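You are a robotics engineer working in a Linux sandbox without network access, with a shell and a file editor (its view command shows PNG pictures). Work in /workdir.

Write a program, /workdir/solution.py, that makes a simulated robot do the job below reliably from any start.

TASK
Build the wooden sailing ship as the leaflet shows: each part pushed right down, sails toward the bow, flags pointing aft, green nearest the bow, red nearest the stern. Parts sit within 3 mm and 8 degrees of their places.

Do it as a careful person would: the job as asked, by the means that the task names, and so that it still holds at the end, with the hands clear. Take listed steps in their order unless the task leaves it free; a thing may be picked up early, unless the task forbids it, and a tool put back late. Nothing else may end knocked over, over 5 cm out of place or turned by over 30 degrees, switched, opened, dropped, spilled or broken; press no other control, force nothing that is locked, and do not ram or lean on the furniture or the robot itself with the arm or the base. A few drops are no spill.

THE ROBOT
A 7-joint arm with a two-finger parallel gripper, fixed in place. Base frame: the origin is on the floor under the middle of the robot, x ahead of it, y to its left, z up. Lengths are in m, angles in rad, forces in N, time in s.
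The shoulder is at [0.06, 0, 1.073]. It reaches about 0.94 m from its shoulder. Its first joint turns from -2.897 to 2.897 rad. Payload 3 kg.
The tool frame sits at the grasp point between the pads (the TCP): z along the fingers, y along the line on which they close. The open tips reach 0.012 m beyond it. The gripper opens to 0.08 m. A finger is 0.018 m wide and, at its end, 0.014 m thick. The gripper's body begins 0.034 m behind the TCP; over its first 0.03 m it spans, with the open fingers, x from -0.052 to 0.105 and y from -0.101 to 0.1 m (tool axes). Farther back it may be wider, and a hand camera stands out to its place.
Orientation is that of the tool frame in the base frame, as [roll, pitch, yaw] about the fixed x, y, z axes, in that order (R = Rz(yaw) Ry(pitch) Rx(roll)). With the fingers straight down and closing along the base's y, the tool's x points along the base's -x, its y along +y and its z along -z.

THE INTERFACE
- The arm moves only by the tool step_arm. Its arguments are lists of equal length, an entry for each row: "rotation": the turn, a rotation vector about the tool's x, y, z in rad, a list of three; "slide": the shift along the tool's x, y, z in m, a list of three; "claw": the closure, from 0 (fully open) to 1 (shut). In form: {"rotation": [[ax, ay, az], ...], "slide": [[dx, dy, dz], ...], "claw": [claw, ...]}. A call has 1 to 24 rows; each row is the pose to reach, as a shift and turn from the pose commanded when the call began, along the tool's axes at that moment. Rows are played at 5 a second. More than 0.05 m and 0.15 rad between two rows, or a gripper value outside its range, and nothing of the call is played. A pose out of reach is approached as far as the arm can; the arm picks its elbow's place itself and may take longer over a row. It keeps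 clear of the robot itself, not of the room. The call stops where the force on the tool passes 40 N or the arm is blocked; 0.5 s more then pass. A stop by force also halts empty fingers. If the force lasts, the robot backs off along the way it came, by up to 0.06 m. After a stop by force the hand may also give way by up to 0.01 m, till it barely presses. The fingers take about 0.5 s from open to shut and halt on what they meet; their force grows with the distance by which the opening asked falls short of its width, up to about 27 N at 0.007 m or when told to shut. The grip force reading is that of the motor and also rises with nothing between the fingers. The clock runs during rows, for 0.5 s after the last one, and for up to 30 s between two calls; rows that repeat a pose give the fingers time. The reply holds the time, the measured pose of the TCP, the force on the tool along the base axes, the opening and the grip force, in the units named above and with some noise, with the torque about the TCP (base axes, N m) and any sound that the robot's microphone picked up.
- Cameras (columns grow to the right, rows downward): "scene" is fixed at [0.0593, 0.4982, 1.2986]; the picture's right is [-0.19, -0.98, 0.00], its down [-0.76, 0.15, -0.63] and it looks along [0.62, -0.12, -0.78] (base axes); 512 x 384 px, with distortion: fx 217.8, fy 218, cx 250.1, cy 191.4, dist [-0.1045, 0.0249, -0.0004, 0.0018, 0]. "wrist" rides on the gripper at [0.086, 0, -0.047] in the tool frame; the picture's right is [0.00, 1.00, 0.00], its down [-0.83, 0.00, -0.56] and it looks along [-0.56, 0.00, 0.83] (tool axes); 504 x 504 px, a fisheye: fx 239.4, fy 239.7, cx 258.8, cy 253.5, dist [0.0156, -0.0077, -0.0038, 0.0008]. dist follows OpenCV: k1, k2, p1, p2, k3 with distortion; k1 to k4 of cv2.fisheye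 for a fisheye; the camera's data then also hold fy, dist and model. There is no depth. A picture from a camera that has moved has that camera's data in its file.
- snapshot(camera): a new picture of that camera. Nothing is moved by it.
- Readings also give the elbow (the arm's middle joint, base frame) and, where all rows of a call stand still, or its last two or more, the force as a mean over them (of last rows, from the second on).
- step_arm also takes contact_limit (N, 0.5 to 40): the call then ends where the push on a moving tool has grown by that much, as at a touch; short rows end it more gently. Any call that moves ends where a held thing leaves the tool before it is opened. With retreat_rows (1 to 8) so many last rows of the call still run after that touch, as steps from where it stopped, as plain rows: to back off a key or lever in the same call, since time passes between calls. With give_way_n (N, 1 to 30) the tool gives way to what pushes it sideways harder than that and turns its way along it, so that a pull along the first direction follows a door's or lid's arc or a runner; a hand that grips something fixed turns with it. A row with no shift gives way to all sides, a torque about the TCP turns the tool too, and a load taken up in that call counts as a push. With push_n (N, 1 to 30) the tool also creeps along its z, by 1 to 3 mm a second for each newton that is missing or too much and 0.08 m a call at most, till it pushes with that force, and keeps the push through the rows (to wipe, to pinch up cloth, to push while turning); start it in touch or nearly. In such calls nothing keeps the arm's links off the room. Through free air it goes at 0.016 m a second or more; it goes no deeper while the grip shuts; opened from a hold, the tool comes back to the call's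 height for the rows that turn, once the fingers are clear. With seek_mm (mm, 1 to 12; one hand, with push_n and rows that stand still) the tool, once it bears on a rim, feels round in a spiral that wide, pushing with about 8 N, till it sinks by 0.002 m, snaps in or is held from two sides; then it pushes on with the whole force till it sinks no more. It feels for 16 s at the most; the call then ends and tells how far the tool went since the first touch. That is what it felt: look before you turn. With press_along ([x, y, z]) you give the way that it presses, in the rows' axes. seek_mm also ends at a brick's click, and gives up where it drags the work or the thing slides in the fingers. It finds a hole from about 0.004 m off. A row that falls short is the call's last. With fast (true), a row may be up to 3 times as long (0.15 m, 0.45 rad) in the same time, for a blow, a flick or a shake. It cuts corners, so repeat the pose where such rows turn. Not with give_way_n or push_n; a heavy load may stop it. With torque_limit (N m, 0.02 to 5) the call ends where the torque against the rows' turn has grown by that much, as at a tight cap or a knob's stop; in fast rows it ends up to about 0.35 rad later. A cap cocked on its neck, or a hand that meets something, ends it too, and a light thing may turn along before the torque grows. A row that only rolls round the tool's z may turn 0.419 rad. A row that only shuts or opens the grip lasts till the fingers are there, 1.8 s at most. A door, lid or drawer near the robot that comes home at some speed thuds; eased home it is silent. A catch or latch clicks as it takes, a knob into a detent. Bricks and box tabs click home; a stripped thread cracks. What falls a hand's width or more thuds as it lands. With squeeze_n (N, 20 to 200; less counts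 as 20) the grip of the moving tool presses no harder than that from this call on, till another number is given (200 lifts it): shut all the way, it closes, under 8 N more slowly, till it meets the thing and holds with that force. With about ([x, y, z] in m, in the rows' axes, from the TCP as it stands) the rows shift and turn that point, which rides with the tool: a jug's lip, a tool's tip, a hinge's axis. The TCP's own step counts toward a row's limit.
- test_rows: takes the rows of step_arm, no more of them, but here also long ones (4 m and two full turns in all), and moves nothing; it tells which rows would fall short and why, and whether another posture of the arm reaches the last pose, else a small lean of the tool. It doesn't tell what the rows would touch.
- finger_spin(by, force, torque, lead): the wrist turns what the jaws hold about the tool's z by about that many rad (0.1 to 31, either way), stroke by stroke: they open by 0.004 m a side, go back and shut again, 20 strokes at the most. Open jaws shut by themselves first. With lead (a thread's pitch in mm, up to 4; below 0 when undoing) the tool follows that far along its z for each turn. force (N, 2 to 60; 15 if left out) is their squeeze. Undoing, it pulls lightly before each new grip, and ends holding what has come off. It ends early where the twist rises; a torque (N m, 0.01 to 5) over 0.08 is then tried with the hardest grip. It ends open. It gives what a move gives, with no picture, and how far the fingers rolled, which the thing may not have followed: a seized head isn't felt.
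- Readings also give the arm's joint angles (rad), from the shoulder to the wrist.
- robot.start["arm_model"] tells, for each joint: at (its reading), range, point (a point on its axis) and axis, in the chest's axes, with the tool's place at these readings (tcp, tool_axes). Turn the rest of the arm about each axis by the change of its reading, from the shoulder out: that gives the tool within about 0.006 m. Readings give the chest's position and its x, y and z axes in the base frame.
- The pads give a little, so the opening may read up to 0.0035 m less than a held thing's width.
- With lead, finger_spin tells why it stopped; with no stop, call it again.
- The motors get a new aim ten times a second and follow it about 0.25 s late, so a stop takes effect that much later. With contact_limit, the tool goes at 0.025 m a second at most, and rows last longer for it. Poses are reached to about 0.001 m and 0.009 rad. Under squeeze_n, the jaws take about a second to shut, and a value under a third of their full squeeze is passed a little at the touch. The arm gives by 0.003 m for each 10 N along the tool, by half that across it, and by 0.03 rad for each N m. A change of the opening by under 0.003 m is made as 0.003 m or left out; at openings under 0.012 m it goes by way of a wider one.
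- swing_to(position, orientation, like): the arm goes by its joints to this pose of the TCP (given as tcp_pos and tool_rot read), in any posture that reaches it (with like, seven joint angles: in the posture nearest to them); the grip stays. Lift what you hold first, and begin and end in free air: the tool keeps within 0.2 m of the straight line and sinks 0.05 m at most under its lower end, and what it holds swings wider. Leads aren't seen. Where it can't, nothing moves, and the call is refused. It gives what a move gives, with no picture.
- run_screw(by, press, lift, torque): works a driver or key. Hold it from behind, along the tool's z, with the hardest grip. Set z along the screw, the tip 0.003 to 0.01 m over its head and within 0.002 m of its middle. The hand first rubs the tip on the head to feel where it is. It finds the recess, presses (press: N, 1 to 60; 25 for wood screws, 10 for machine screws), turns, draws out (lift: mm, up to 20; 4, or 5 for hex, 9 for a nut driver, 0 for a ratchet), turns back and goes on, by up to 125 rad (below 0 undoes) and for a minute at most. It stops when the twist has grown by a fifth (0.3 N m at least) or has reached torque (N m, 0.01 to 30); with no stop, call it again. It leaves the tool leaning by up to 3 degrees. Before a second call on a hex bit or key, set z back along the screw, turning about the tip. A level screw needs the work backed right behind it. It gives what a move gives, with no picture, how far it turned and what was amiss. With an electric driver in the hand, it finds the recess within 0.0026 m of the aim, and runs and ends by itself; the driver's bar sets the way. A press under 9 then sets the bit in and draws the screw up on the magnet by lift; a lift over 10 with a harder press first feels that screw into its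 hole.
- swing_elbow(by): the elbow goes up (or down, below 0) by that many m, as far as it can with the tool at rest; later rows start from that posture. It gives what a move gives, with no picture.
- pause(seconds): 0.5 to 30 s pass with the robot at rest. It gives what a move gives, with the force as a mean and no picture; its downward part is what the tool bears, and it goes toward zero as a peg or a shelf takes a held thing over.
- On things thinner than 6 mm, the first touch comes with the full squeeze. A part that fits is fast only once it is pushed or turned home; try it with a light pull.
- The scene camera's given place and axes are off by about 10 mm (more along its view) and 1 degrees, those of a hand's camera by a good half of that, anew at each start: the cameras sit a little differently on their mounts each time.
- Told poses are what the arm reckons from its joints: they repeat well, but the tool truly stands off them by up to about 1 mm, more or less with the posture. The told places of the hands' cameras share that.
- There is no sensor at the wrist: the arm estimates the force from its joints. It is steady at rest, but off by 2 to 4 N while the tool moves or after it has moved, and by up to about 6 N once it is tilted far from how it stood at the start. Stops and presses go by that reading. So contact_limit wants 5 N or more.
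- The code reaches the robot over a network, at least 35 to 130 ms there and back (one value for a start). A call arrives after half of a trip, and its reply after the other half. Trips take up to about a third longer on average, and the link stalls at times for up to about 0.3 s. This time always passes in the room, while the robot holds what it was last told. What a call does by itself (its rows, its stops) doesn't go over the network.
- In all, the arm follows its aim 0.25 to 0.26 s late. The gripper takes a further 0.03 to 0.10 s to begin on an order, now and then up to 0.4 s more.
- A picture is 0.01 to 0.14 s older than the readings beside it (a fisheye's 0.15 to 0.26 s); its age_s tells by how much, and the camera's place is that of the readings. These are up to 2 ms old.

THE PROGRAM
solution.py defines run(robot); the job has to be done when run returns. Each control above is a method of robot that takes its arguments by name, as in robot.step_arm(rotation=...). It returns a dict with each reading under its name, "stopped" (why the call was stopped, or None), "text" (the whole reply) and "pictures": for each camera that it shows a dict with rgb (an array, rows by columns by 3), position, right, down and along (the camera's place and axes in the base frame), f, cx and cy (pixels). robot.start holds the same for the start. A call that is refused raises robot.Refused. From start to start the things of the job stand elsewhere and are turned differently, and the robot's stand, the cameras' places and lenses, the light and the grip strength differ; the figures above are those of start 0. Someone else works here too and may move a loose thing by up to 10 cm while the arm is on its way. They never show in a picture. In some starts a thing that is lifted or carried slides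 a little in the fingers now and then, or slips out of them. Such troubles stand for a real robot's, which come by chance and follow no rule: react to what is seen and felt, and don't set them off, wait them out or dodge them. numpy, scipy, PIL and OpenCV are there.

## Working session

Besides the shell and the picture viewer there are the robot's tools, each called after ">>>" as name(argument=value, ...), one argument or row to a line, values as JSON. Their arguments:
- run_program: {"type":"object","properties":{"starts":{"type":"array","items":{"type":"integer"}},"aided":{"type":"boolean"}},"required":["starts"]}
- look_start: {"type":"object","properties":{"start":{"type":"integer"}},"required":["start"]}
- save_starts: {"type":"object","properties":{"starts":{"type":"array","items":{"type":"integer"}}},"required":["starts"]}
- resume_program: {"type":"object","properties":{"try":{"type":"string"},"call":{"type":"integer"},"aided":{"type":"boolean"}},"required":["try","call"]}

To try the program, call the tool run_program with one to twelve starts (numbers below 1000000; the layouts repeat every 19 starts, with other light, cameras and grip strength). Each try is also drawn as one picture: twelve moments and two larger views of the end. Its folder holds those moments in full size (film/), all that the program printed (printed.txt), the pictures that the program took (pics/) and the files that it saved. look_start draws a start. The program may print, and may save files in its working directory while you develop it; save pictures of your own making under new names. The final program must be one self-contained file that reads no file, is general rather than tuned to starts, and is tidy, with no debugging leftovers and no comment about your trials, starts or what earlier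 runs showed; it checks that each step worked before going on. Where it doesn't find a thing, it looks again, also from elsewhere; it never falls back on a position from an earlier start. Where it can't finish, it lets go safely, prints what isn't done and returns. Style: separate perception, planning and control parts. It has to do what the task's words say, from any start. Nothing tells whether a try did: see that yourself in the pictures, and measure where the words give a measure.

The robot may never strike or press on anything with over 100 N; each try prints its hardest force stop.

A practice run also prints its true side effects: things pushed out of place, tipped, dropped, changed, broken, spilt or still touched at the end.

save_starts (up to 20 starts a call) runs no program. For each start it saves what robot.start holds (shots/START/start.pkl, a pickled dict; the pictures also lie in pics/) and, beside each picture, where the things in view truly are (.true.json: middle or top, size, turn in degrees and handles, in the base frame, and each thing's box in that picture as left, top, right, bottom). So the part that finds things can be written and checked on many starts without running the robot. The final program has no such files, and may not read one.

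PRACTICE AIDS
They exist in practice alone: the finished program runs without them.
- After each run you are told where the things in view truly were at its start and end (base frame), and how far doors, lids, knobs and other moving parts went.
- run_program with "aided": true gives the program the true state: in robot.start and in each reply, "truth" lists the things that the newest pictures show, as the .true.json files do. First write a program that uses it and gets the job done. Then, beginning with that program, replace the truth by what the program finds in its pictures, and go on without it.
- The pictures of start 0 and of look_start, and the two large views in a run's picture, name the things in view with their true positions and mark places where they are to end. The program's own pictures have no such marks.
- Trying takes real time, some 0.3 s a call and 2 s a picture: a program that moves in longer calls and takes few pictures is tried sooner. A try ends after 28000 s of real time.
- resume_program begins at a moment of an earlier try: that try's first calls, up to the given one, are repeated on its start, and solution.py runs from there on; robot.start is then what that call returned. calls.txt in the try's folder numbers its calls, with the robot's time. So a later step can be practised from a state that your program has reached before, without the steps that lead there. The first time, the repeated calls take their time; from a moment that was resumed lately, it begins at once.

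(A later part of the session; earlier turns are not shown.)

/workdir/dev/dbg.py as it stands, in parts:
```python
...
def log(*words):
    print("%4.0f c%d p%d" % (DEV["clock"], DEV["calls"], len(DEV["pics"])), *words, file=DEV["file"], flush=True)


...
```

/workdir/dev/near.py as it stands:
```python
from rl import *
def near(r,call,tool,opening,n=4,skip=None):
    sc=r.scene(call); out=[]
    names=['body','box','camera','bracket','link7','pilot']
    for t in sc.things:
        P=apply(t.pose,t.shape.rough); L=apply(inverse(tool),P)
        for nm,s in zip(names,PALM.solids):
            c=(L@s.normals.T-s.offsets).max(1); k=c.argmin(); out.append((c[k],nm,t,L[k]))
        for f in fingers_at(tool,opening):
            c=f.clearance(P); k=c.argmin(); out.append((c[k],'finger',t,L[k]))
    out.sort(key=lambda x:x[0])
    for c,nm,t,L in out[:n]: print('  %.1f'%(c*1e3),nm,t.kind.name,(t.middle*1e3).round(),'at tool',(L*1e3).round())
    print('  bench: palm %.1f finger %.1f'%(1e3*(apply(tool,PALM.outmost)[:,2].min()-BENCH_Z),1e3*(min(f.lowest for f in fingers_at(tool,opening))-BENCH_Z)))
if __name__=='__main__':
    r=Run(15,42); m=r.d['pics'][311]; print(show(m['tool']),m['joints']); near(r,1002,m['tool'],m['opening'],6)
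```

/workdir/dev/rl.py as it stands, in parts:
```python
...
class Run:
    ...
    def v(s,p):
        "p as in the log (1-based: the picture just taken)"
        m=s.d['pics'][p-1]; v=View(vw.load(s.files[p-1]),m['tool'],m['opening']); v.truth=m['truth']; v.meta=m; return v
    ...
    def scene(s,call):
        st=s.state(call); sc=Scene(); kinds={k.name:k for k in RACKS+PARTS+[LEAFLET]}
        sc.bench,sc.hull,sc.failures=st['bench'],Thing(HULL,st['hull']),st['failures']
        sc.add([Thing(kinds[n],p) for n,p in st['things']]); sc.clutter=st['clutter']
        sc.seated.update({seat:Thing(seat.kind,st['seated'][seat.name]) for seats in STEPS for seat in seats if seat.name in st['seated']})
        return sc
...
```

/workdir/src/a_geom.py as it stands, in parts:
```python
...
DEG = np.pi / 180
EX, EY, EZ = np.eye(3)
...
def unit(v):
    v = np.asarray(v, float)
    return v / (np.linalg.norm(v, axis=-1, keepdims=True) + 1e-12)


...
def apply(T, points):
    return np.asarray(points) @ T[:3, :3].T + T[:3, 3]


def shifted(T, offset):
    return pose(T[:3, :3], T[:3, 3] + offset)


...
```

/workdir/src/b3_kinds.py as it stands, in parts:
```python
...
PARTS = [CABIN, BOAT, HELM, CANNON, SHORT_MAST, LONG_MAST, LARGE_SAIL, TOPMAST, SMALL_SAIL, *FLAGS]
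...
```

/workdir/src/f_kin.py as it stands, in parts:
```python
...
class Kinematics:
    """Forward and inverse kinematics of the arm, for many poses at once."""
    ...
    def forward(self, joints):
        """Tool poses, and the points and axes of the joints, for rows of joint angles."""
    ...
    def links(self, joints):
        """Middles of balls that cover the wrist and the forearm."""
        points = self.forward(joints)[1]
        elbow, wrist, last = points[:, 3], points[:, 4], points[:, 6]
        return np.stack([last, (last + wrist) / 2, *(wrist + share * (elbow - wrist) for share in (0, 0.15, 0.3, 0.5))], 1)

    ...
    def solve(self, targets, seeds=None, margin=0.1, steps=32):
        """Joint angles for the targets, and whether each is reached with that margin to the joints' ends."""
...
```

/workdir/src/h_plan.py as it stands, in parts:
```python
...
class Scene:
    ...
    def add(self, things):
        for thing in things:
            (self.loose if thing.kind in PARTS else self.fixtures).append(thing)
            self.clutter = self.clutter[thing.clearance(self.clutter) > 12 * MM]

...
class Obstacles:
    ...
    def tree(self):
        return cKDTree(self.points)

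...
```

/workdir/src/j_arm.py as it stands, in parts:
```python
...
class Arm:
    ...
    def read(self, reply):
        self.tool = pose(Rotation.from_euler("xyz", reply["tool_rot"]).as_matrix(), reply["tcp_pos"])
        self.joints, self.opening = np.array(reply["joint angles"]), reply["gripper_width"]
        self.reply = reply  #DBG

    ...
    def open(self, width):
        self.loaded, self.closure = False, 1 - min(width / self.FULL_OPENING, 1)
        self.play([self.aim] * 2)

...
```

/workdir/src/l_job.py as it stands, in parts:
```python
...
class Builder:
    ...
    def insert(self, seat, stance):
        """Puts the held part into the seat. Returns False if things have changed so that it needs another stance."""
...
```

```bash
cd /workdir; cat > dev/hist.py <<'E'
from rl import *
"hist.py RUN START: when the true poses of things changed"
r=Run(int(sys.argv[1]),int(sys.argv[2])); want=sys.argv[3:] ; last={}
for p,m in enumerate(r.d['pics'],1):
    for t in m['truth']:
        if want and not any(w in t['name'] for w in want): continue
        key=(t['name'],tuple(t['centre']),t.get('tilt'))
        if key not in last:
            last[key]=p
            if np.linalg.norm(np.array(t['centre'])-m['tool'][:3,3])>0.075 or m['opening']>0.06: print(m['call'],p,t['name'],(np.array(t['centre'])*1e3).round(),t.get('yaw'),t.get('tilt'))
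E
OMP_NUM_THREADS=1 python dev/hist.py 15 43 "short mast" hull | cut -c1-90 | tail -32; python dev/lg.py 15 43 400 419; python dev/lg.py 15 39 60 260 | grep -v "again\|press\|base\|held\|pinch\|sits" | head -50
```

```text
2 1 ship hull [380. 467. 791.] -45.0 0
2 1 short mast [186. 784. 803.] -33.0 0
100 42 ship hull [380. 466. 791.] -45.0 0
497 157 short mast [294. 551. 851.] 45.0 0
== 015_start43 ['1348/468 checkpoint cpu 393 mem 489'] he bow, small sail at the bow, small sail at the stern, green flag, yellow flag, red flag 
402/132 press 6 short 15.6 [ 0.9 -0.6] [-0.4 -0.9] [0.2 1.1] [0.6 1.5] [1.2, 0.2, 0.3]
406/133 base 0.75 [-0.2 -0.1 -0.5|0 0.1 0] held 0.95 T?
410/133 press 6 short 0.3 [ 1. -0.4] [-0.2 0.6] [ 0.1 -0.5] [ 0.7 -0.1] [-0.3, -0.2, 1.2]
411/133 press 14 short 0.2 [0.7 0.1] [-0.2, 0.4, 2.1]
419/135 SEATED short mast bow
419/135 sits short mast@432,413 0.64 2 [0.3 0 -1.4|-0.1 -0.5 0.2] T?
419/135 MOVE long mast@143,811 -> long mast middle direct 0.3 w8 tilt 9
== 015_start39 ['856/275 checkpoint cpu 338 mem 517'] ^~~~~~~~ ValueError: operands could not be broadcast together with shapes (768,) (708,)   
66/32 found 23 lacking []
66/32 MOVE cabin@155,529 -> cabin direct 0.1 w58 tilt 0
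70/34 seen 0.80 [-0.6 0.1 -0.1|0 -0.2 -0.2] T(-0 -0 0) y0 t0/0
102/43 SEATED cabin
102/43 MOVE lifeboat@445,303 -> lifeboat direct 2.4 w23 tilt 27
106/45 seen 0.73 [-0.1 0.1 0.8|0 0 -0.2] T(1 0 -1) y0 t0/0
139/54 SEATED lifeboat
139/54 MOVE helm@-86,753 -> helm 6.5 w24 tilt 0
144/56 seen 0.68 [0.5 -0.4 0.1|0 0.1 -1.2] T(0 0 0) y-179 t0/0
153/58 TROUBLE the fingers missed the part
153/58 MOVE helm@-86,754 -> helm 6.6 w14 tilt 13
158/60 seen 0.60 [0.4 -0.1 0.1|0 -0.2 42.7] T(0 0 -0) y180 t0/0
158/60 MOVE helm@-86,754 -> helm 6.3 w4 tilt 0
163/62 seen 0.69 [0.1 -0.1 -0.4|0 0.1 1.5] T(1 0 0) y178 t0/0
172/64 TROUBLE the fingers missed the part
172/64 MOVE helm@-86,754 -> helm 6.7 w18 tilt 0
177/66 seen 0.71 [0.1 0.1 0.7|0 0.1 0.7] T(0 1 -0) y-179 t0/0
186/68 TROUBLE the fingers missed the part
186/68 MOVE helm@-87,754 -> helm 7.5 w4 tilt nan
191/70 seen 0.70 [0.6 -0.3 0.1|0 -0.4 22.7] T(0 0 0) y180 t0/0
191/70 MOVE helm@-87,754 -> helm 7.0 w9 tilt 15
196/72 seen 0.67 [-0.4 0.4 -0.3|0.8 1.7 -0.3] T(0 1 1) y180 t0/2
205/74 TROUBLE the fingers missed the part
205/74 MOVE helm@-87,754 -> helm 7.3 w21 tilt 13
211/76 seen 0.69 [0.4 -0.9 0.3|0 -0.1 7.7] T(-0 0 -0) y-179 t0/0
211/76 MOVE helm@-88,754 -> helm 7.1 w17 tilt 13
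215/78 seen 0.71 [0 -0.1 -0.2|0 0 0.5] T(-0 0 0) y-179 t0/0
224/80 TROUBLE the fingers missed the part
224/80 MOVE helm@-88,754 -> helm 8.1 w22 tilt 0
229/82 seen 0.75 [-5.5 -2.2 0|0.1 -0.2 12.6] T(-0 0 0) y180 t0/0
229/82 MOVE helm@-88,760 -> helm 8.4 w24 tilt 20
236/84 seen 0.67 [0.6 -0.5 0|0 0.2 0.4] T(1 1 0) y179 t0/0
ValueError: operands could not be broadcast together with shapes (768,) (708,) 
```

```bash
cd /workdir; cat > /tmp/t.py <<'E'
import sys; sys.path.insert(0,'/workdir/dev')
from rl import *
r=Run(15,43); print([round(m['opening']*1e3,2) for m in r.d['pics'][250:266]])
for p,m in enumerate(r.d['pics'],1):
    for t in m['truth']:
        c=np.array(t['centre'])*1e3
        if np.hypot(c[0]-428,c[1]-413)<22 and c[2]>850 and t['name'] in('topmast','small sail','large sail','short mast'):
            k=(t['name'],*c.round(),t['tilt'])
            if k not in globals().setdefault('S',set()): S.add(k); print(m['call'],p,*k)
E
OMP_NUM_THREADS=1 python /tmp/t.py; python dev/lg.py 15 43 480 760 | grep "MOVE\|press 14"
```

```text
[80.0, 0.0, 0.0, 0.0, 0.0, 0.0, 0.0, 80.0, 80.0, 0.0, 0.0, 0.0, 0.0, 0.0, 0.0, 80.0]
634 200 topmast 433.0 412.0 960.0 0
645 201 topmast 432.0 413.0 936.0 0
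746 233 small sail 434.0 410.0 979.0 0
757 234 small sail 435.0 410.0 946.0 0
1156 392 topmast 422.0 422.0 937.0 7
1156 392 small sail 424.0 421.0 947.0 8
1166 394 topmast 418.0 413.0 939.0 6
1166 394 small sail 420.0 410.0 950.0 6
1168 395 topmast 419.0 413.0 939.0 6
1168 395 small sail 421.0 410.0 950.0 6
1190 404 topmast 415.0 416.0 939.0 8
1190 404 small sail 417.0 415.0 949.0 8
1200 406 topmast 414.0 414.0 940.0 8
1200 406 small sail 415.0 412.0 951.0 8
1202 407 topmast 415.0 413.0 941.0 7
1202 407 small sail 417.0 411.0 951.0 7
491/156 press 14 short -0.1 [-0.3 0.6] [0.6, -1.3, 1.0]
499/158 MOVE ls@99,621 -> ls bow direct 0.8 w18 tilt 0
528/167 press 14 short -0.6 [0.6 0.6] [1.3, -1.4, -1.2]
536/169 MOVE ls@12,689 -> ls middle direct 0.8 w18 tilt 0
565/178 press 14 short 0.2 [0.3 0.8] [0.1, -0.6, 2.5]
573/180 MOVE ls@56,655 -> ls stern direct 0.8 w18 tilt 0
602/189 press 14 short -0.5 [0.2 0.6] [-0.2, -0.7, -0.3]
610/191 MOVE topmast@470,46 -> topmast bow direct 0.2 w8 tilt 0
639/200 press 14 short 0.3 [0.7 0.3] [-0.2, -1.0, 1.6]
647/202 MOVE topmast@620,212 -> topmast middle direct 0.2 w8 tilt 0
676/211 press 14 short 0.2 [0. 1.1] [0.2, -2.2, 1.6]
684/213 MOVE topmast@144,484 -> topmast stern direct 0.2 w8 tilt 0
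713/222 press 14 short 0 [0.2 0.3] [-0.5, -0.6, 2.0]
721/224 MOVE ss@478,186 -> ss bow direct 0.7 w18 tilt 0
751/233 press 14 short 1.3 [0.3 0.7] [0.3, -0.6, 2.4]
759/235 MOVE ss a-42 r0@328,250 -> ss middle direct 3.1 w18 tilt 15
```

```bash
cd /workdir; cat > /tmp/t.py <<'E'
import sys; sys.path.insert(0,'/workdir/dev')
from near import *
r=Run(15,43); kin=Kinematics(r.d['start'])
print((kin.points*1e3).round())
sc=r.scene(1139); P=np.concatenate([apply(t.pose,t.shape.rough) for s,t in sc.seated.items() if 'bow' in s.name]); tree=cKDTree(P)
for p in list(range(280,287))+list(range(334,341))+list(range(386,408)):
    m=r.d['pics'][p-1]; q=m['joints'][None]; L=kin.links(q)[0]; d=tree.query(L)[0]*1e3
    nat=kin.solve([m['tool']])[0]; d2=tree.query(kin.links(nat)[0])[0]*1e3
    if d.min()<150: print(m['call'],p,(m['tool'][:3,3]*1e3).round(),'tilt %.0f'%(np.arccos(min(1,-m['tool'][2,2]))/DEG),d.round(),'nat %.0f'%d2.min(),q[0].round(2),nat[0].round(2))
E
OMP_NUM_THREADS=1 python /tmp/t.py
```

```text
[[  60.   -0. 1073.]
 [  60.   -0. 1073.]
 [ -91.  -66. 1342.]
 [ -28.  -35. 1386.]
 [ 320.  126. 1300.]
 [ 320.  126. 1300.]
 [ 400.  163. 1193.]]
1156 392 [666. 324. 851.] tilt 45 [162. 124. 108. 115. 134. 179.] nat 117 [ 0.93  0.83 -0.35  1.53 -0.61  1.04 -1.03] [ 0.69  0.8  -0.04  1.51 -0.84  1.14 -0.93]
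1164 393 [630. 306. 852.] tilt 45 [136. 107. 106. 119. 150. 205.] nat 110 [ 0.96  0.72 -0.35  1.73 -0.67  0.99 -0.96] [ 0.7   0.69 -0.04  1.71 -0.87  1.09 -0.86]
1166 394 [698. 346. 836.] tilt 45 [183. 146. 113. 107. 113. 145.] nat 117 [ 0.87  0.98 -0.3   1.3  -0.59  1.11 -1.08] [ 0.69  0.96 -0.04  1.28 -0.81  1.2  -1.  ]
1190 404 [664. 326. 851.] tilt 45 [159. 123. 108. 115. 136. 181.] nat 115 [ 0.91  0.82 -0.32  1.53 -0.64  1.05 -1.02] [ 0.7   0.8  -0.04  1.52 -0.84  1.15 -0.93]
1198 405 [631. 305. 853.] tilt 45 [138. 109. 107. 120. 151. 205.] nat 112 [ 0.95  0.72 -0.34  1.72 -0.68  0.99 -0.96] [ 0.7   0.69 -0.04  1.7  -0.87  1.09 -0.87]
1200 406 [699. 345. 834.] tilt 45 [185. 149. 115. 109. 116. 147.] nat 118 [ 0.86  0.98 -0.29  1.29 -0.59  1.11 -1.09] [ 0.69  0.96 -0.04  1.27 -0.81  1.19 -1.01]
```

```bash
cd /workdir; cat > /tmp/t.py <<'E'
import sys; sys.path.insert(0,'/workdir/dev')
from near import *
r=Run(15,43); kin=Kinematics(r.d['start'])
print(kin.axes.round(2), kin.zero)
sc=r.scene(1139); P=np.concatenate([apply(t.pose,t.shape.rough) for s,t in sc.seated.items() if 'bow' in s.name]); tree=cKDTree(P)
for p in (392,393,394):
    m=r.d['pics'][p-1]; T=m['tool'].copy()
    for dz in (0,-0.07) if p==392 else (0,):
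        q=kin.solve([shifted(T,dz*EZ)],m['joints'],steps=8)[0]; _,pts,ax=kin.forward(q); pts,ax=pts[0],ax[0]
        z=unit(pts[4]-pts[2]+0*pts[3]); z=ax[4]*np.sign(ax[4]@z); y=ax[5]; x=np.cross(y,z); L=(P-pts[4])@np.array([x,y,z]).T
        for zz in (-0.18,-0.12,-0.06,0):
            s=np.abs(L[:,2]-zz)<0.03
            if s.any(): k=np.hypot(L[s,0],L[s,1]).argmin(); print(p,dz,(L[s][k]*1e3).round(),end=' ')
        print()
E
OMP_NUM_THREADS=1 python /tmp/t.py
```

```text
[[ 0.    0.    1.  ]
 [-0.4   0.92  0.  ]
 [-0.48 -0.21  0.85]
 [-0.42  0.91 -0.02]
 [ 0.83  0.38 -0.42]
 [-0.42  0.91  0.  ]
 [ 0.    0.   -1.  ]] [ 0.40684 -0.54943  0.03665  2.55237  0.02129  1.13848  0.42953]
392 0 [ -4. 118. -31.] 392 0 [-19. 105.  15.] 
392 -0.07 [  6. 102. -90.] 392 -0.07 [-43.  71. -38.] 392 -0.07 [-48.  70. -30.] 
393 0 [-21.  99.  30.] 
394 0 [ 38. 133. -90.] 394 0 [ -4. 110. -31.] 394 0 [ -6. 109. -29.] 
```

View /workdir/runs/015_start43/film.png

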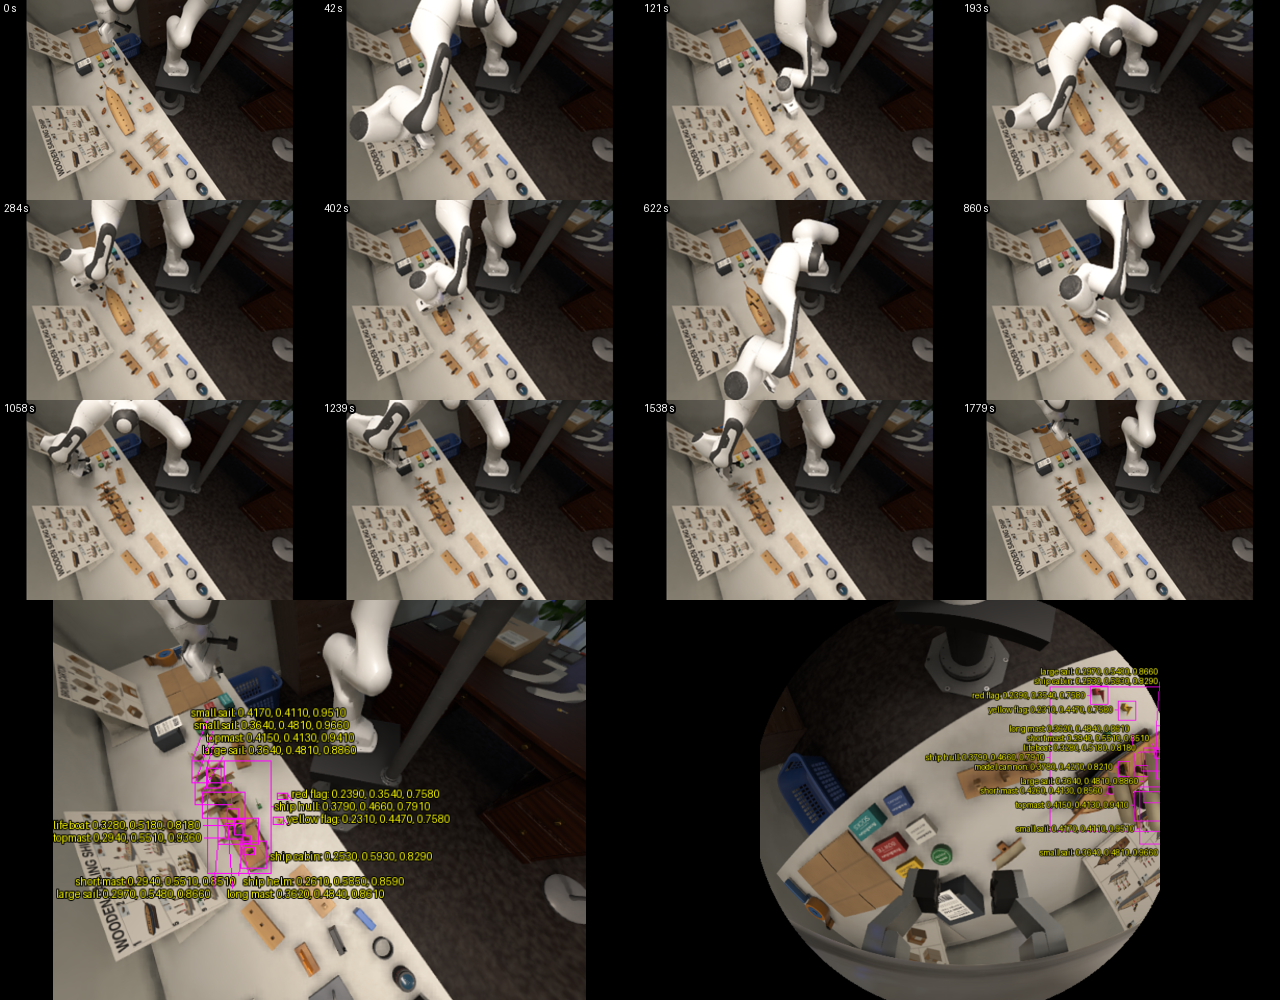

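```bash
cd /workdir; for s in 38 39 42; do grep checkpoint runs/015_start$s/log.txt | awk '{printf "%s:%s/%s ", $2,$6,$8}'; echo; done; cat src/e_find.py
```

```text
c62:53/439 c107:58/439 c144:62/439 c189:79/441 c217:84/441 c229:89/441 c257:102/441 c270:107/441 c305:111/441 c357:116/441 c389:129/441 c401:132/441 c437:134/441 c473:138/441 c509:141/441 c546:145/441 c586:149/441 c623:152/441 c668:155/441 c704:158/441 c741:160/441 c777:163/441 c816:166/441 c853:169/441 c890:173/441 c936:176/441 c974:179/441 c1003:185/441 c1040:188/441 c1042:188/441 
c66:49/445 c102:53/445 c139:58/445 c153:68/445 c158:79/445 c172:92/445 c186:109/445 c191:128/445 c205:145/445 c211:161/445 c224:180/445 c229:200/445 c262:218/445 c278:220/445 c286:224/445 c290:227/445 c319:235/445 c331:237/445 c367:239/445 c403:242/445 c440:245/445 c485:248/445 c522:252/445 c584:259/445 c630:263/445 c667:266/445 c674:268/445 c676:270/445 c684:272/445 c686:275/445 c694:277/445 c696:279/445 c704:281/445 c706:283/445 c714:285/445 c747:295/445 c751:297/445 c800:301/445 c806:312/445 c848:327/517 c856:338/517 c856:338/517 
c65:66/438 c103:73/438 c138:77/438 c146:89/438 c186:93/438 c230:112/451 c236:114/451 c275:119/451 c360:135/451 c373:137/451 c410:139/451 c446:143/451 c483:145/451 c519:148/451 c556:153/451 c609:156/451 c646:159/451 c684:163/451 c722:166/451 c760:169/451 c806:175/451 c843:179/451 c870:184/451 c907:187/451 c957:192/451 c994:197/451 c1031:200/451 c1039:220/451 c1060:303/451 c1063:303/451 c1066:303/451 c1113:344/465 c1124:394/465 c1137:434/465 c1145:476/465 c1145:476/465 
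# =============================================================================
# Perception: finding the kit's things
# =============================================================================

class Volume:
    """A box of space above the bench, in cells.

    evidence[m] tells how well each cell fits material m in the views; evidence[BENCH] how likely it is filled at all.
    """

    CELL = 3 * MM

    def __init__(self, bench, low, high, views, screens):
        """low and high are corners in the bench's frame; screens are bodies known to block the sight."""
        self.frame = bench @ pose(None, low) @ np.diag([self.CELL] * 3 + [1]) @ pose(None, (0.5, 0.5, 0.5))
        self.unframe = np.linalg.inv(self.frame)
        self.counts = np.ceil(np.subtract(high, low) / self.CELL).astype(int)
        self.evidence = np.zeros((len(TONES), *self.counts), np.uint8)
        sights = [(view, view.bare, view.mask & ~view.covered_by(screens)) for view in views]
        nx, ny, nz = self.counts - 1
        for x, y in itertools.product(range(1, nx, 16), range(1, ny, 16)):
            self.fill(np.mgrid[x:min(x + 16, nx), y:min(y + 16, ny), :nz].reshape(3, -1).T, sights)
        before_floor = self.evidence[:, :, :max(0, int((0.03 - low[1]) / self.CELL))]
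        before_floor[BENCH] = np.minimum(before_floor[BENCH], np.delete(before_floor, [BENCH, DARK], 0).max(0) | 1)

    def fill(self, cells, sights):
        """Drops the cells through which two views see the bare bench, and rates the others."""
        points = apply(self.frame, cells).astype(np.float32)
        middle = points.mean(0)
        sights = sorted(sights, key=lambda s: np.linalg.norm(s[0].eye - middle))
        sights = list(itertools.islice((s for s in sights if s[0].mask[s[0].index(points[::397])].any()), 10))
        doubts, left = np.zeros(len(points), np.uint8), np.arange(len(points))
        for view, bare, _ in sights:
            doubts[left] += bare[view.index(points[left])]
            left = left[doubts[left] < 2]
        points = points[left]
        total, weight = np.zeros((len(left), len(TONES)), np.float32), np.full(len(left), 0.2, np.float32)
        for view, _, clear in sights:
            at = view.index(points)
            near = clear[at] / np.float32(np.sum((view.eye - middle) ** 2) / 0.05)
            total += near[:, None] * view.materials[at]
            weight += near
        total /= weight[:, None]
        total[:, BENCH] = np.clip(255 - 2 * total[:, BENCH], 2, 255)
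        self.evidence[(slice(None), *cells[left].T)] = total.T / (1 + doubts[left])

    def cells_with(self, material, least):
        cells = np.flatnonzero(self.evidence[material] > 255 * least)
        return apply(self.frame, np.transpose(np.unravel_index(cells, self.counts)))

    def look_up(self, poses, points, materials):
        """The evidence (0 to 255) for the materials at the points, for each of the poses."""
        poses = (self.unframe @ poses)[:, :3].astype(np.float32)
        poses[:, :, 3] += 0.5
        points = np.c_[points, np.ones(len(points))].T.astype(np.float32)
        found = []
        for some in np.array_split(poses, len(poses) * points.size // 100000 + 1):
            flat = materials.astype(np.int32)
            for axis, count in enumerate(self.counts.tolist()):
                flat = flat * count + (some[:, axis] @ points).clip(0, count - 1).astype(np.int32)
            found.append(self.evidence.take(flat))
        return np.concatenate(found)

    def erase(self, body, margin=CELL):
        """Takes out the cells that the body accounts for."""
        ends = apply(self.unframe @ body.pose, body.shape.corners)
        low, high = (np.maximum(e, 0).astype(int) for e in (ends.min(0) - margin / self.CELL, ends.max(0) + margin / self.CELL + 2))
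        cells = np.argwhere(self.evidence[(BENCH, *map(slice, low, high))]) + low
        self.evidence[(slice(None), *cells[body.clearance(apply(self.frame, cells)) < margin].T)] = 0


@functools.cache
def probes(shape, count):
    """Points to test a pose with, and what to find there: the materials under the skin, and air beyond the edges."""
    shares = np.sqrt(np.bincount(shape.skin_materials, minlength=GREY)[:GREY] / len(shape.skin_materials))
    shares[shares < 0.25] = 0
    picks = [np.flatnonzero(shape.skin_materials == m)[:int(count * share / shares.sum())] for m, share in enumerate(shares)]
    picks = np.concatenate(picks)
    outward = unit(shape.edge_left + shape.edge_right + 0.3 * unit(shape.edge_points - shape.middle))
    around = np.random.default_rng(0).permutation(shape.edge_points + 7 * MM * outward)
    around = around[shape.clearance(around) > 4 * MM][:count]
    return (np.r_[shape.skin_points[picks] - MM * shape.skin_normals[picks], around],
            np.r_[shape.skin_materials[picks], np.full(len(around), BENCH)])


def likeness(volume, shape, poses, count):
    """How well the volume shows the shape at each of the poses."""
    points, materials = probes(shape, count)
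    groups = (materials[:, None] == np.unique(materials)).astype(np.float32)
    crowded, *each = (volume.look_up(poses, points, materials) @ (groups / groups.sum(0) / 255)).T
    sunk = BENCH_Z - (poses[:, 2, :3] @ shape.outmost.T).min(1) - poses[:, 2, 3]
    return np.exp(np.log(np.add(each, 0.02)).mean(0)) * abs(1 - crowded) ** 1.5 * np.clip(1.5 - sunk / (6 * MM), 0.05, 1)


def scatter(volume, kind, rng, tries, loosely):
    """Random poses that put the kind's most telling material on cells that show it: at rest on the bench, or anyhow."""
    shape = kind.shape
    material = max(set(shape.skin_materials) - {GREY}, key=lambda m: (m > DARK or m == CLOTH, np.sum(shape.skin_materials == m)))
    cells = volume.cells_with(material, 0.4)
    if not len(cells):
        return np.eye(4)[None]
    odds = np.array([margin * (len(kind.rests) if T[2, 2] > 0.99 else 1) + 0.03 for T, margin in kind.rests])
    poses = rng.choice([T for T, _ in kind.rests], tries, p=odds / odds.sum())
    if loosely:
        poses[:, :3] = turn(rng.normal(0, (0.15, 0.4, 0), (tries, 3))) @ poses[:, :3]
    poses[:, :3] = turn(np.outer(rng.uniform(0, 2 * np.pi, tries), EZ)) @ poses[:, :3]
    anchors = rng.choice(shape.skin_points[shape.skin_materials == material], tries)
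    anchors = (poses[:, :3, :3] @ anchors[..., None])[..., 0] + poses[:, :3, 3]
    cells = cells[np.argsort(cells[:, 2])]
    first, last = (np.searchsorted(cells[:, 2], BENCH_Z + anchors[:, 2] + z) for z in (-4 * MM, 0.09 if loosely else 4 * MM))
    chosen = cells[np.minimum(first + (rng.random(tries) ** 2 * (last - first)).astype(int), len(cells) - 1)]
    poses[:, :3, 3] += chosen - anchors
    if not loosely:
        poses[:, 2, 3] += BENCH_Z + anchors[:, 2] - chosen[:, 2]
    return poses


def propose(volume, kind, rng, count, loosely):
    """The likeliest poses of a kind, bred from random ones."""
    shape = kind.shape
    poses = scatter(volume, kind, rng, 60000, loosely)
    scores = likeness(volume, shape, poses, 30)
    play = 1.0 if loosely else 0.0
    for keep, brood, step in ((40, 25, 6), (20, 25, 5), (10, 30, 4), (6, 40, 3), (4, 40, 2), (2, 60, 1.2)):
        poses = np.repeat(poses[distinct(shape, poses, scores, keep * count)], brood, 0)
        twists = rng.normal(size=(len(poses), 6)) * (1, 1, play, play, play, 1) * step * MM * np.repeat([1, 1.5 / shape.radius], 3)
        twists *= rng.random(twists.shape) < 0.6
        twists[::brood] = 0
        middles = poses[:, :3, :3] @ shape.middle + poses[:, :3, 3]
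        poses[:, :3, :3] = turn(twists[:, 3:]) @ poses[:, :3, :3]
        poses[:, :3, 3] = middles + twists[:, :3] - poses[:, :3, :3] @ shape.middle
        scores = likeness(volume, shape, poses, 80 if step > 3 else 200)
    return [poses[k] for k in distinct(shape, poses, scores, count) if scores[k] > 0.12]


def distinct(shape, poses, scores, count):
    """The indices of the best poses: no two alike, and only a few at any one place."""
    order = np.argsort(-scores)[:4000]
    middles = (poses[order, :3, :3] @ shape.middle + poses[order, :3, 3]).T.astype(np.float32)
    turns = poses[order, :3, :3].reshape(-1, 9).astype(np.float32)
    merit, chosen = scores[order] + 1e-6, []
    while len(chosen) < count and merit.any():
        best = merit.argmax()
        chosen.append(order[best])
        apart = np.sqrt(np.square(middles - middles[:, best, None]).sum(0))
        merit[apart < max(15 * MM, 0.6 * shape.radius)] *= 0.3 ** (1 / count ** 0.9)
        merit[(apart < 6 * MM) & (turns @ turns[best] > 2.85)] = 0
    return chosen


def nearest_views(views, point, count):
    showing = [view for view in views if view.mask[view.index(point)]]
    return sorted(showing, key=lambda view: np.linalg.norm(view.eye - point))[:count]


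def neighbours(body, bodies, reach=0.06):
    """The other bodies that are near enough to hide a part of this one."""
    return [b for b in bodies if b is not body and b.clearance(body.middle[None])[0] < body.shape.radius + reach]


def colour_match(body, views, others):
    """How well the pixels that should show the body fit its materials."""
    shape = body.shape
    picks = np.flatnonzero(shape.skin_materials != GREY)[:250]
    points, normals = apply(body.pose, shape.skin_points[picks]), shape.skin_normals[picks] @ body.pose[:3, :3].T
    matched = shown = 0
    for view in views:
        facing = np.sum(normals * unit(view.eye - points), 1)
        seen = np.flatnonzero((facing > 0.2) & view.shows(points))
        for screen in (body, *others):
            seen = seen[~screen.hides(view.eye, points[seen] + 0.3 * MM * normals[seen])]
        matched += facing[seen] @ view.materials[(*view.index(points[seen]), shape.skin_materials[picks[seen]])] / 255
        shown += facing[seen].sum()
    return matched / (shown + 5)


def settle(thing, views, others, reaches=(5, 3, 2), spread=(4 * MM,) * 3 + (0.15,) * 3, frame=None):
    """Fits the thing to the views and rates the result."""
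    others = neighbours(thing, others)
    if thing.kind.slots is not None:
        thing.pose, spread = upright(thing.pose), np.multiply(spread, (1, 1, 0.01, 0.001, 0.001, 1))
    support = fit(thing, views, others, reaches, spread, frame) if views else 0
    thing.merit = support * np.sqrt(colour_match(thing, views, others))
    return thing


def best_variant(thing, views, others, rng=None, shakes=0):
    """The best fit among the turns in which the thing looks much the same and some random starts around it."""
    others = [other for other in others if other is not thing]
    variants = [Thing(thing.kind, thing.pose @ pose(turn(EZ * angle * DEG))) for angle in (0, *thing.kind.alike)]
    best = max((settle(variant, views, others) for variant in variants), key=lambda t: t.merit)
    for _ in range(shakes):
        twist = rng.normal(size=6) * np.repeat([2.5 * MM, 4 * MM / best.shape.radius], 3)
        shaken = settle(Thing(thing.kind, nudged(best.pose, twist, best.middle)), views, others)
        best = max(best, shaken, key=lambda t: t.merit)
    return best


def overlap(a, b):
    """The larger share of either body's skin that lies inside the other or on it."""
    if np.linalg.norm(a.middle - b.middle) > a.shape.radius + b.shape.radius:
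        return 0.0
    return max(np.mean(x.clearance(apply(y.pose, y.shape.skin_points[:300])) < 0.5 * MM) for x, y in ((a, b), (b, a)))


def fits_in(thing, others):
    """Whether the thing rests on something and sinks into nothing, apart from a rack's slot."""
    height = thing.lowest - BENCH_Z
    if height < -8 * MM:
        return False
    if height > 10 * MM and thing.kind not in SAILS:
        if all(other.kind is LEAFLET or other.clearance(thing.skin[:300]).min() > 6 * MM for other in others):
            return False
    return all(overlap(thing, other) < (0.3 if thing.kind in RACKS or other.kind in RACKS else 0.12) for other in others)


def slot_pose(place, angle):
    return pose(turn(EZ * angle * DEG), np.multiply(place, MM))


def slot_candidates(things, kinds):
    """Parts that may sit in the slots of these things, and racks in whose slots these things may sit."""
    parts = [Thing(kind, rack.pose @ slot_pose(place, angle)) for rack in things
             for kind, place in rack.kind.slots or () if kind in kinds for angle in (0, *rack.kind.alike)]
    racks = [Thing(rack, part.pose @ inverse(slot_pose(place, 0))) for part in things for rack in kinds
             for kind, place in rack.slots or () if kind is part.kind and part.pose[2, 2] > 0.98]
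    return parts + [Thing(rack.kind, upright(rack.pose)) for rack in racks if abs(rack.pose[2, 3] - BENCH_Z) < 8 * MM]


def upright(T):
    """The pose, set straight on the bench."""
    return pose(turn(EZ * heading(T[:3, 0])), (*T[:2, 3], BENCH_Z))


def find_things(volume, wanted, views, known, rng):
    """Looks for as many things of each kind as wanted tells, beside the known ones; the plainest are taken first."""
    found, doubtful, missing = [], [], collections.Counter(wanted)

    def refined(thing, least):
        shakes = 0 if thing.merit > 0.65 else 2 if thing.merit < least - 0.15 else 5
        close = nearest_views(views, thing.middle, 6)
        thing = best_variant(thing, close, known + found, rng, shakes)
        sibling = SIBLINGS.get(thing.kind)
        if sibling and thing.merit > least - 0.1:
            other = best_variant(Thing(sibling, thing.pose), close, known + found, rng, 2)
            return max(thing, other, key=lambda t: t.merit + 2 * t.shape.radius - (not fits_in(t, known + found)))
        return thing

    def take(thing, least):
        if thing.merit <= least:
            doubtful.append(thing)
        elif missing[thing.kind] and fits_in(thing, known + found):
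            found.append(thing)
            missing[thing.kind] -= 1
            volume.erase(thing)

    def choose(candidates, least):
        candidates = [t for t in candidates if fits_in(t, known + found)]
        for thing in candidates:
            settle(thing, nearest_views(views, thing.middle, 5), known + found, (6, 4, 2))
        for thing in sorted(candidates, key=lambda t: -t.merit - t.shape.radius):
            if missing[thing.kind] and thing.merit > 0.3 and fits_in(thing, known + found):
                take(refined(thing, least), least)

    def lacking(kinds):
        return [kind for kind in kinds if missing[kind]]

    def search(kinds, least, loosely):
        choose([Thing(kind, at) for kind in lacking(kinds)
                for at in propose(volume, kind, rng, 2 + 2 * missing[kind], loosely)], least)

    for least, loosely in ((0.6, False), (0.55, True), (0.5, False), (0.48, True), (0.46, True)):
        choose(slot_candidates(known + found, lacking(RACKS)), least - 0.07)
        search(RACKS + [CABIN], least - 0.07, False)
        choose(slot_candidates(known + found, lacking(PARTS)), least - 0.07)
        search(SAILS, least, True)
        search([kind for kind in PARTS if kind not in SAILS], least, loosely)
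    for thing in sorted(doubtful, key=lambda t: -t.merit):
        take(thing, 0.42)
    return found
```

```bash
cd /workdir; cat > dev/ps.py <<'E'
from rl import *
import re
"press statistics: per insertion the tries, and the lateral offset when seated along the camera's direction"
M=np.array([(0,0),(0,0),(1,0),(-1,0),(2,0),(-2,0),(0,1),(0,-1)])*1.2
for st in sys.argv[2:]:
    r=Run(int(sys.argv[1]),int(st)); L=open(r.dir+'/log.txt').read().split('\n'); n=0; out=[]
    for l in L:
        m=re.match(r' *\d+ c(\d+) p(\d+) +(\S+) ?(.*)',l)
        if not m: continue
        if m[3]=='MOVE': n=0; tilt=0
        if m[3]=='press':
            n+=m[4].startswith('6'); v=re.findall(r'\[([^\],]*)\]',m[4]); lat=np.array([float(x) for x in v[-1].split()]); T=r.d['pics'][int(m[2])-1]['tool']; sh=float(m[4].split()[2])
        if m[3]=='SEATED':
            y=unit(T[:3,1]*(1,1,0)); x=np.cross(y,EZ); a=M[(n-1)%8]
            out.append('%s:%d t%.0f x%.1f y%.1f z%.1f'%(''.join(w[:3] for w in m[4].split()[:2]),n,np.arcsin(T[2,0])/DEG,lat@x[:2]+a[0],lat@y[:2]+a[1],sh))
    print(st,' | '.join(out))
E
OMP_NUM_THREADS=1 python dev/ps.py 15 38 39 42 43
```

```text
38 cab:2 t-0 x0.7 y-0.3 z-0.7 | hel:1 t19 x0.4 y0.1 z-0.6 | lif:1 t-19 x0.1 y-0.4 z-0.5 | canto:3 t-0 x2.3 y-0.2 z-1.3 | canto:1 t0 x0.4 y0.1 z-1.3 | shomas:1 t-1 x1.6 y-0.1 z-3.2 | shomas:1 t-19 x-1.0 y0.3 z-1.8 | lonmas:1 t27 x0.6 y1.0 z-0.3 | larsai:1 t-0 x0.2 y-0.6 z-0.5 | larsai:1 t-0 x0.0 y-0.8 z0.2 | larsai:2 t-0 x0.2 y-0.9 z-0.7 | topat:1 t-0 x-0.4 y-0.5 z-1.0 | topin:1 t-0 x1.3 y0.2 z-0.4 | topat:1 t-0 x0.1 y-1.3 z-0.9 | smasai:1 t0 x0.8 y0.7 z1.2 | smasai:1 t-0 x0.3 y0.6 z0.7 | smasai:1 t18 x0.3 y0.3 z0.6 | grefla:2 t-0 x-0.4 y-1.1 z-0.1 | yelfla:1 t-1 x0.2 y0.1 z1.3 | redfla:1 t-1 x0.3 y0.6 z0.8
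39 cab:1 t-1 x0.2 y-0.6 z-0.9 | lif:1 t27 x-0.1 y0.4 z-0.2 | hel:1 t-1 x-0.8 y0.2 z0.4 | canto:1 t-0 x-0.3 y-0.2 z-1.1 | canto:1 t-0 x-0.1 y-0.3 z-0.8 | shomas:2 t-0 x-0.5 y0.6 z-0.5 | shomas:1 t-18 x0.1 y-0.3 z-2.0 | lonmas:3 t28 x1.7 y0.9 z-4.0 | larsai:2 t-0 x0.1 y-1.4 z-0.2 | larsai:1 t-0 x0.5 y-1.1 z0.1 | larsai:2 t-44 x-0.4 y-0.9 z-9.1
42 cab:1 t-0 x-0.1 y-0.2 z-0.4 | lif:1 t9 x-0.2 y-0.3 z-0.1 | hel:1 t-3 x-0.4 y-0.9 z0.2 | canto:1 t-0 x0.2 y-0.4 z-0.5 | canto:1 t1 x-0.2 y-0.1 z-0.2 | shomas:1 t-0 x-0.4 y-0.7 z-2.9 | lonmas:1 t9 x-0.3 y0.3 z-0.4 | shomas:1 t1 x-0.5 y-0.9 z-0.3 | larsai:1 t-1 x0.5 y-0.8 z-0.1 | larsai:3 t0 x0.8 y-1.4 z0.6 | larsai:1 t-0 x0.5 y-0.8 z0.0 | topat:1 t0 x-0.5 y-0.3 z0.3 | topin:1 t-9 x-0.8 y0.2 z0.7 | topat:1 t18 x0.8 y-0.5 z-0.1 | smasai:1 t3 x-0.1 y-0.6 z0.3 | smasai:1 t-0 x0.2 y-0.5 z0.7 | smasai:1 t18 x-0.5 y0.1 z0.1 | yelfla:2 t-0 x0.2 y-0.7 z0.4 | redfla:1 t-1 x0.4 y0.2 z0.2 | grefla:1 t-27 x0.7 y-0.4 z1.0
43 cab:1 t-0 x-0.6 y-0.1 z-0.6 | hel:1 t-0 x0.5 y-0.6 z0.4 | lif:2 t0 x-0.2 y-0.2 z-0.3 | canto:2 t-1 x-0.1 y0.6 z-0.5 | canto:1 t10 x0.0 y0.4 z-0.8 | shomas:4 t-0 x-1.6 y-0.6 z0.2 | lonmas:2 t9 x0.6 y-0.4 z0.1 | shomas:1 t0 x0.6 y-0.2 z-0.1 | larsai:1 t-0 x0.0 y-0.8 z-0.6 | larsai:1 t-0 x0.4 y-0.8 z0.2 | larsai:1 t-1 x0.3 y-0.6 z-0.5 | topat:1 t0 x0.3 y0.7 z0.3 | topin:1 t0 x-0.8 y-0.8 z0.2 | topat:1 t-0 x0.1 y-0.4 z-0.0 | smasai:1 t-1 x-0.3 y0.7 z1.3 | smasai:4 t-28 x-1.5 y-0.4 z1.5
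```

```bash
cd /workdir; cat > /tmp/t.py <<'E'
import sys; sys.path.insert(0,'/workdir/dev')
from rl import *
import re
H=[];miss=[]
for f in glob.glob('/workdir/runs/015*/log.txt'):
    for l in open(f):
        if 'press 6' in l:
            v=re.findall(r'\[([^\],]*)\]',l); H.append([[float(x) for x in s.split()] for s in v]); miss.append(float(l.split()[6])>4)
H=np.array(H); miss=np.array(miss); print(H.shape,miss.sum(),'rms',np.sqrt((H**2).mean((0,2))).round(2),'mean',H.mean(0).round(2).tolist())
X=H.transpose(0,2,1).reshape(-1,4); print(np.corrcoef(X.T).round(2))
Xm=H[miss].transpose(0,2,1).reshape(-1,4); print('missed rms',np.sqrt((Xm**2).mean(0)).round(2)); print(np.corrcoef(Xm.T).round(2))
for k in PARTS: print(k.name,[(int(np.degrees(np.arctan2(-T[2,0],T[2,2]))),int(np.degrees(np.arcsin(T[2,1]))),int(m/DEG)) for T,m in k.rests][:14],len(k.rests))
E
OMP_NUM_THREADS=1 python /tmp/t.py
```

```text
(97, 4, 2) 31 rms [0.69 0.45 0.47 0.46] mean [[0.29, 0.24], [0.08, 0.03], [-0.01, -0.01], [0.19, 0.15]]
[[ 1.   -0.26 -0.15  0.04]
 [-0.26  1.   -0.52 -0.25]
 [-0.15 -0.52  1.    0.12]
 [ 0.04 -0.25  0.12  1.  ]]
missed rms [0.7  0.43 0.53 0.5 ]
[[ 1.    0.06 -0.44 -0.16]
 [ 0.06  1.   -0.54 -0.55]
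 [-0.44 -0.54  1.    0.58]
 [-0.16 -0.55  0.58  1.  ]]
cabin [(0, 85, 26), (-86, 0, 26), (86, 0, 26), (0, -85, 27), (0, 0, 58), (-168, 0, 25)] 6
lifeboat [(0, 72, 39), (0, 0, 33), (0, -72, 39), (180, 0, 57)] 4
helm [(0, 80, 23), (0, -80, 23), (-89, 57, 8), (-105, 0, 20), (-89, -57, 8), (89, 57, 8), (105, 0, 20), (89, -57, 8), (0, 0, 28), (180, 0, 2)] 10
cannon [(0, 56, 12), (-122, 0, 17), (49, 56, 1), (-141, -87, 15), (122, 0, 17), (-126, -1, 21), (-49, 56, 1), (126, -1, 21), (0, 0, 40), (-89, 0, 14), (89, 0, 14)] 11
short mast [(-89, 74, 14), (-89, -74, 14), (89, 74, 14), (89, -74, 14), (-89, 14, 14), (-89, 44, 14), (-89, -14, 15), (-89, -44, 14), (89, 14, 14), (89, 44, 14), (89, -14, 14), (89, -44, 14), (0, 0, 2), (180, 0, 2)] 14
long mast [(89, 74, 14), (-89, 74, 14), (-89, -74, 14), (89, -74, 14), (89, 14, 14), (89, 44, 14), (-89, 14, 14), (-89, 44, 14), (-89, -14, 15), (-89, -44, 14), (89, -14, 14), (89, -44, 14), (180, 0, 2), (0, 0, 2)] 14
large sail [(-79, 25, 0), (-89, -24, 3), (-79, -25, 0), (-89, 24, 3), (180, -2, 14), (44, -83, 1), (-180, 2, 14), (164, 1, 0), (44, 83, 1), (-49, 0, 32), (89, 0, 24), (-89, 0, 8), (152, 0, 16)] 13
topmast [(-98, 33, 8), (98, -33, 9), (123, -76, 11), (101, -55, 8), (-123, -76, 11), (-101, -55, 8), (156, -81, 0), (-156, -81, 0), (-101, 55, 9), (-123, 76, 11), (98, 33, 8), (98, 0, 3), (-97, 11, 10), (97, 11, 10)] 24
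small sail [(-76, 33, 2), (-89, -32, 10), (-76, -33, 2), (-89, 32, 9), (-42, 0, 35), (89, 0, 13), (-89, 0, 11), (180, 0, 24), (152, 0, 3), (104, 0, 0)] 10
green flag [(180, -74, 3), (180, 74, 3), (-162, 0, 3), (105, 0, 6), (0, 0, 19), (0, -90, 11), (89, 0, 9), (-54, 0, 23), (0, 90, 11)] 9
yellow flag [(180, -74, 3), (180, 74, 3), (-162, 0, 3), (105, 0, 6), (0, 0, 19), (0, -90, 11), (89, 0, 9), (-54, 0, 23), (0, 90, 11)] 9
red flag [(180, -74, 3), (180, 74, 3), (-162, 0, 3), (105, 0, 6), (0, 0, 19), (0, -90, 11), (89, 0, 9), (-54, 0, 23), (0, 90, 11)] 9
```

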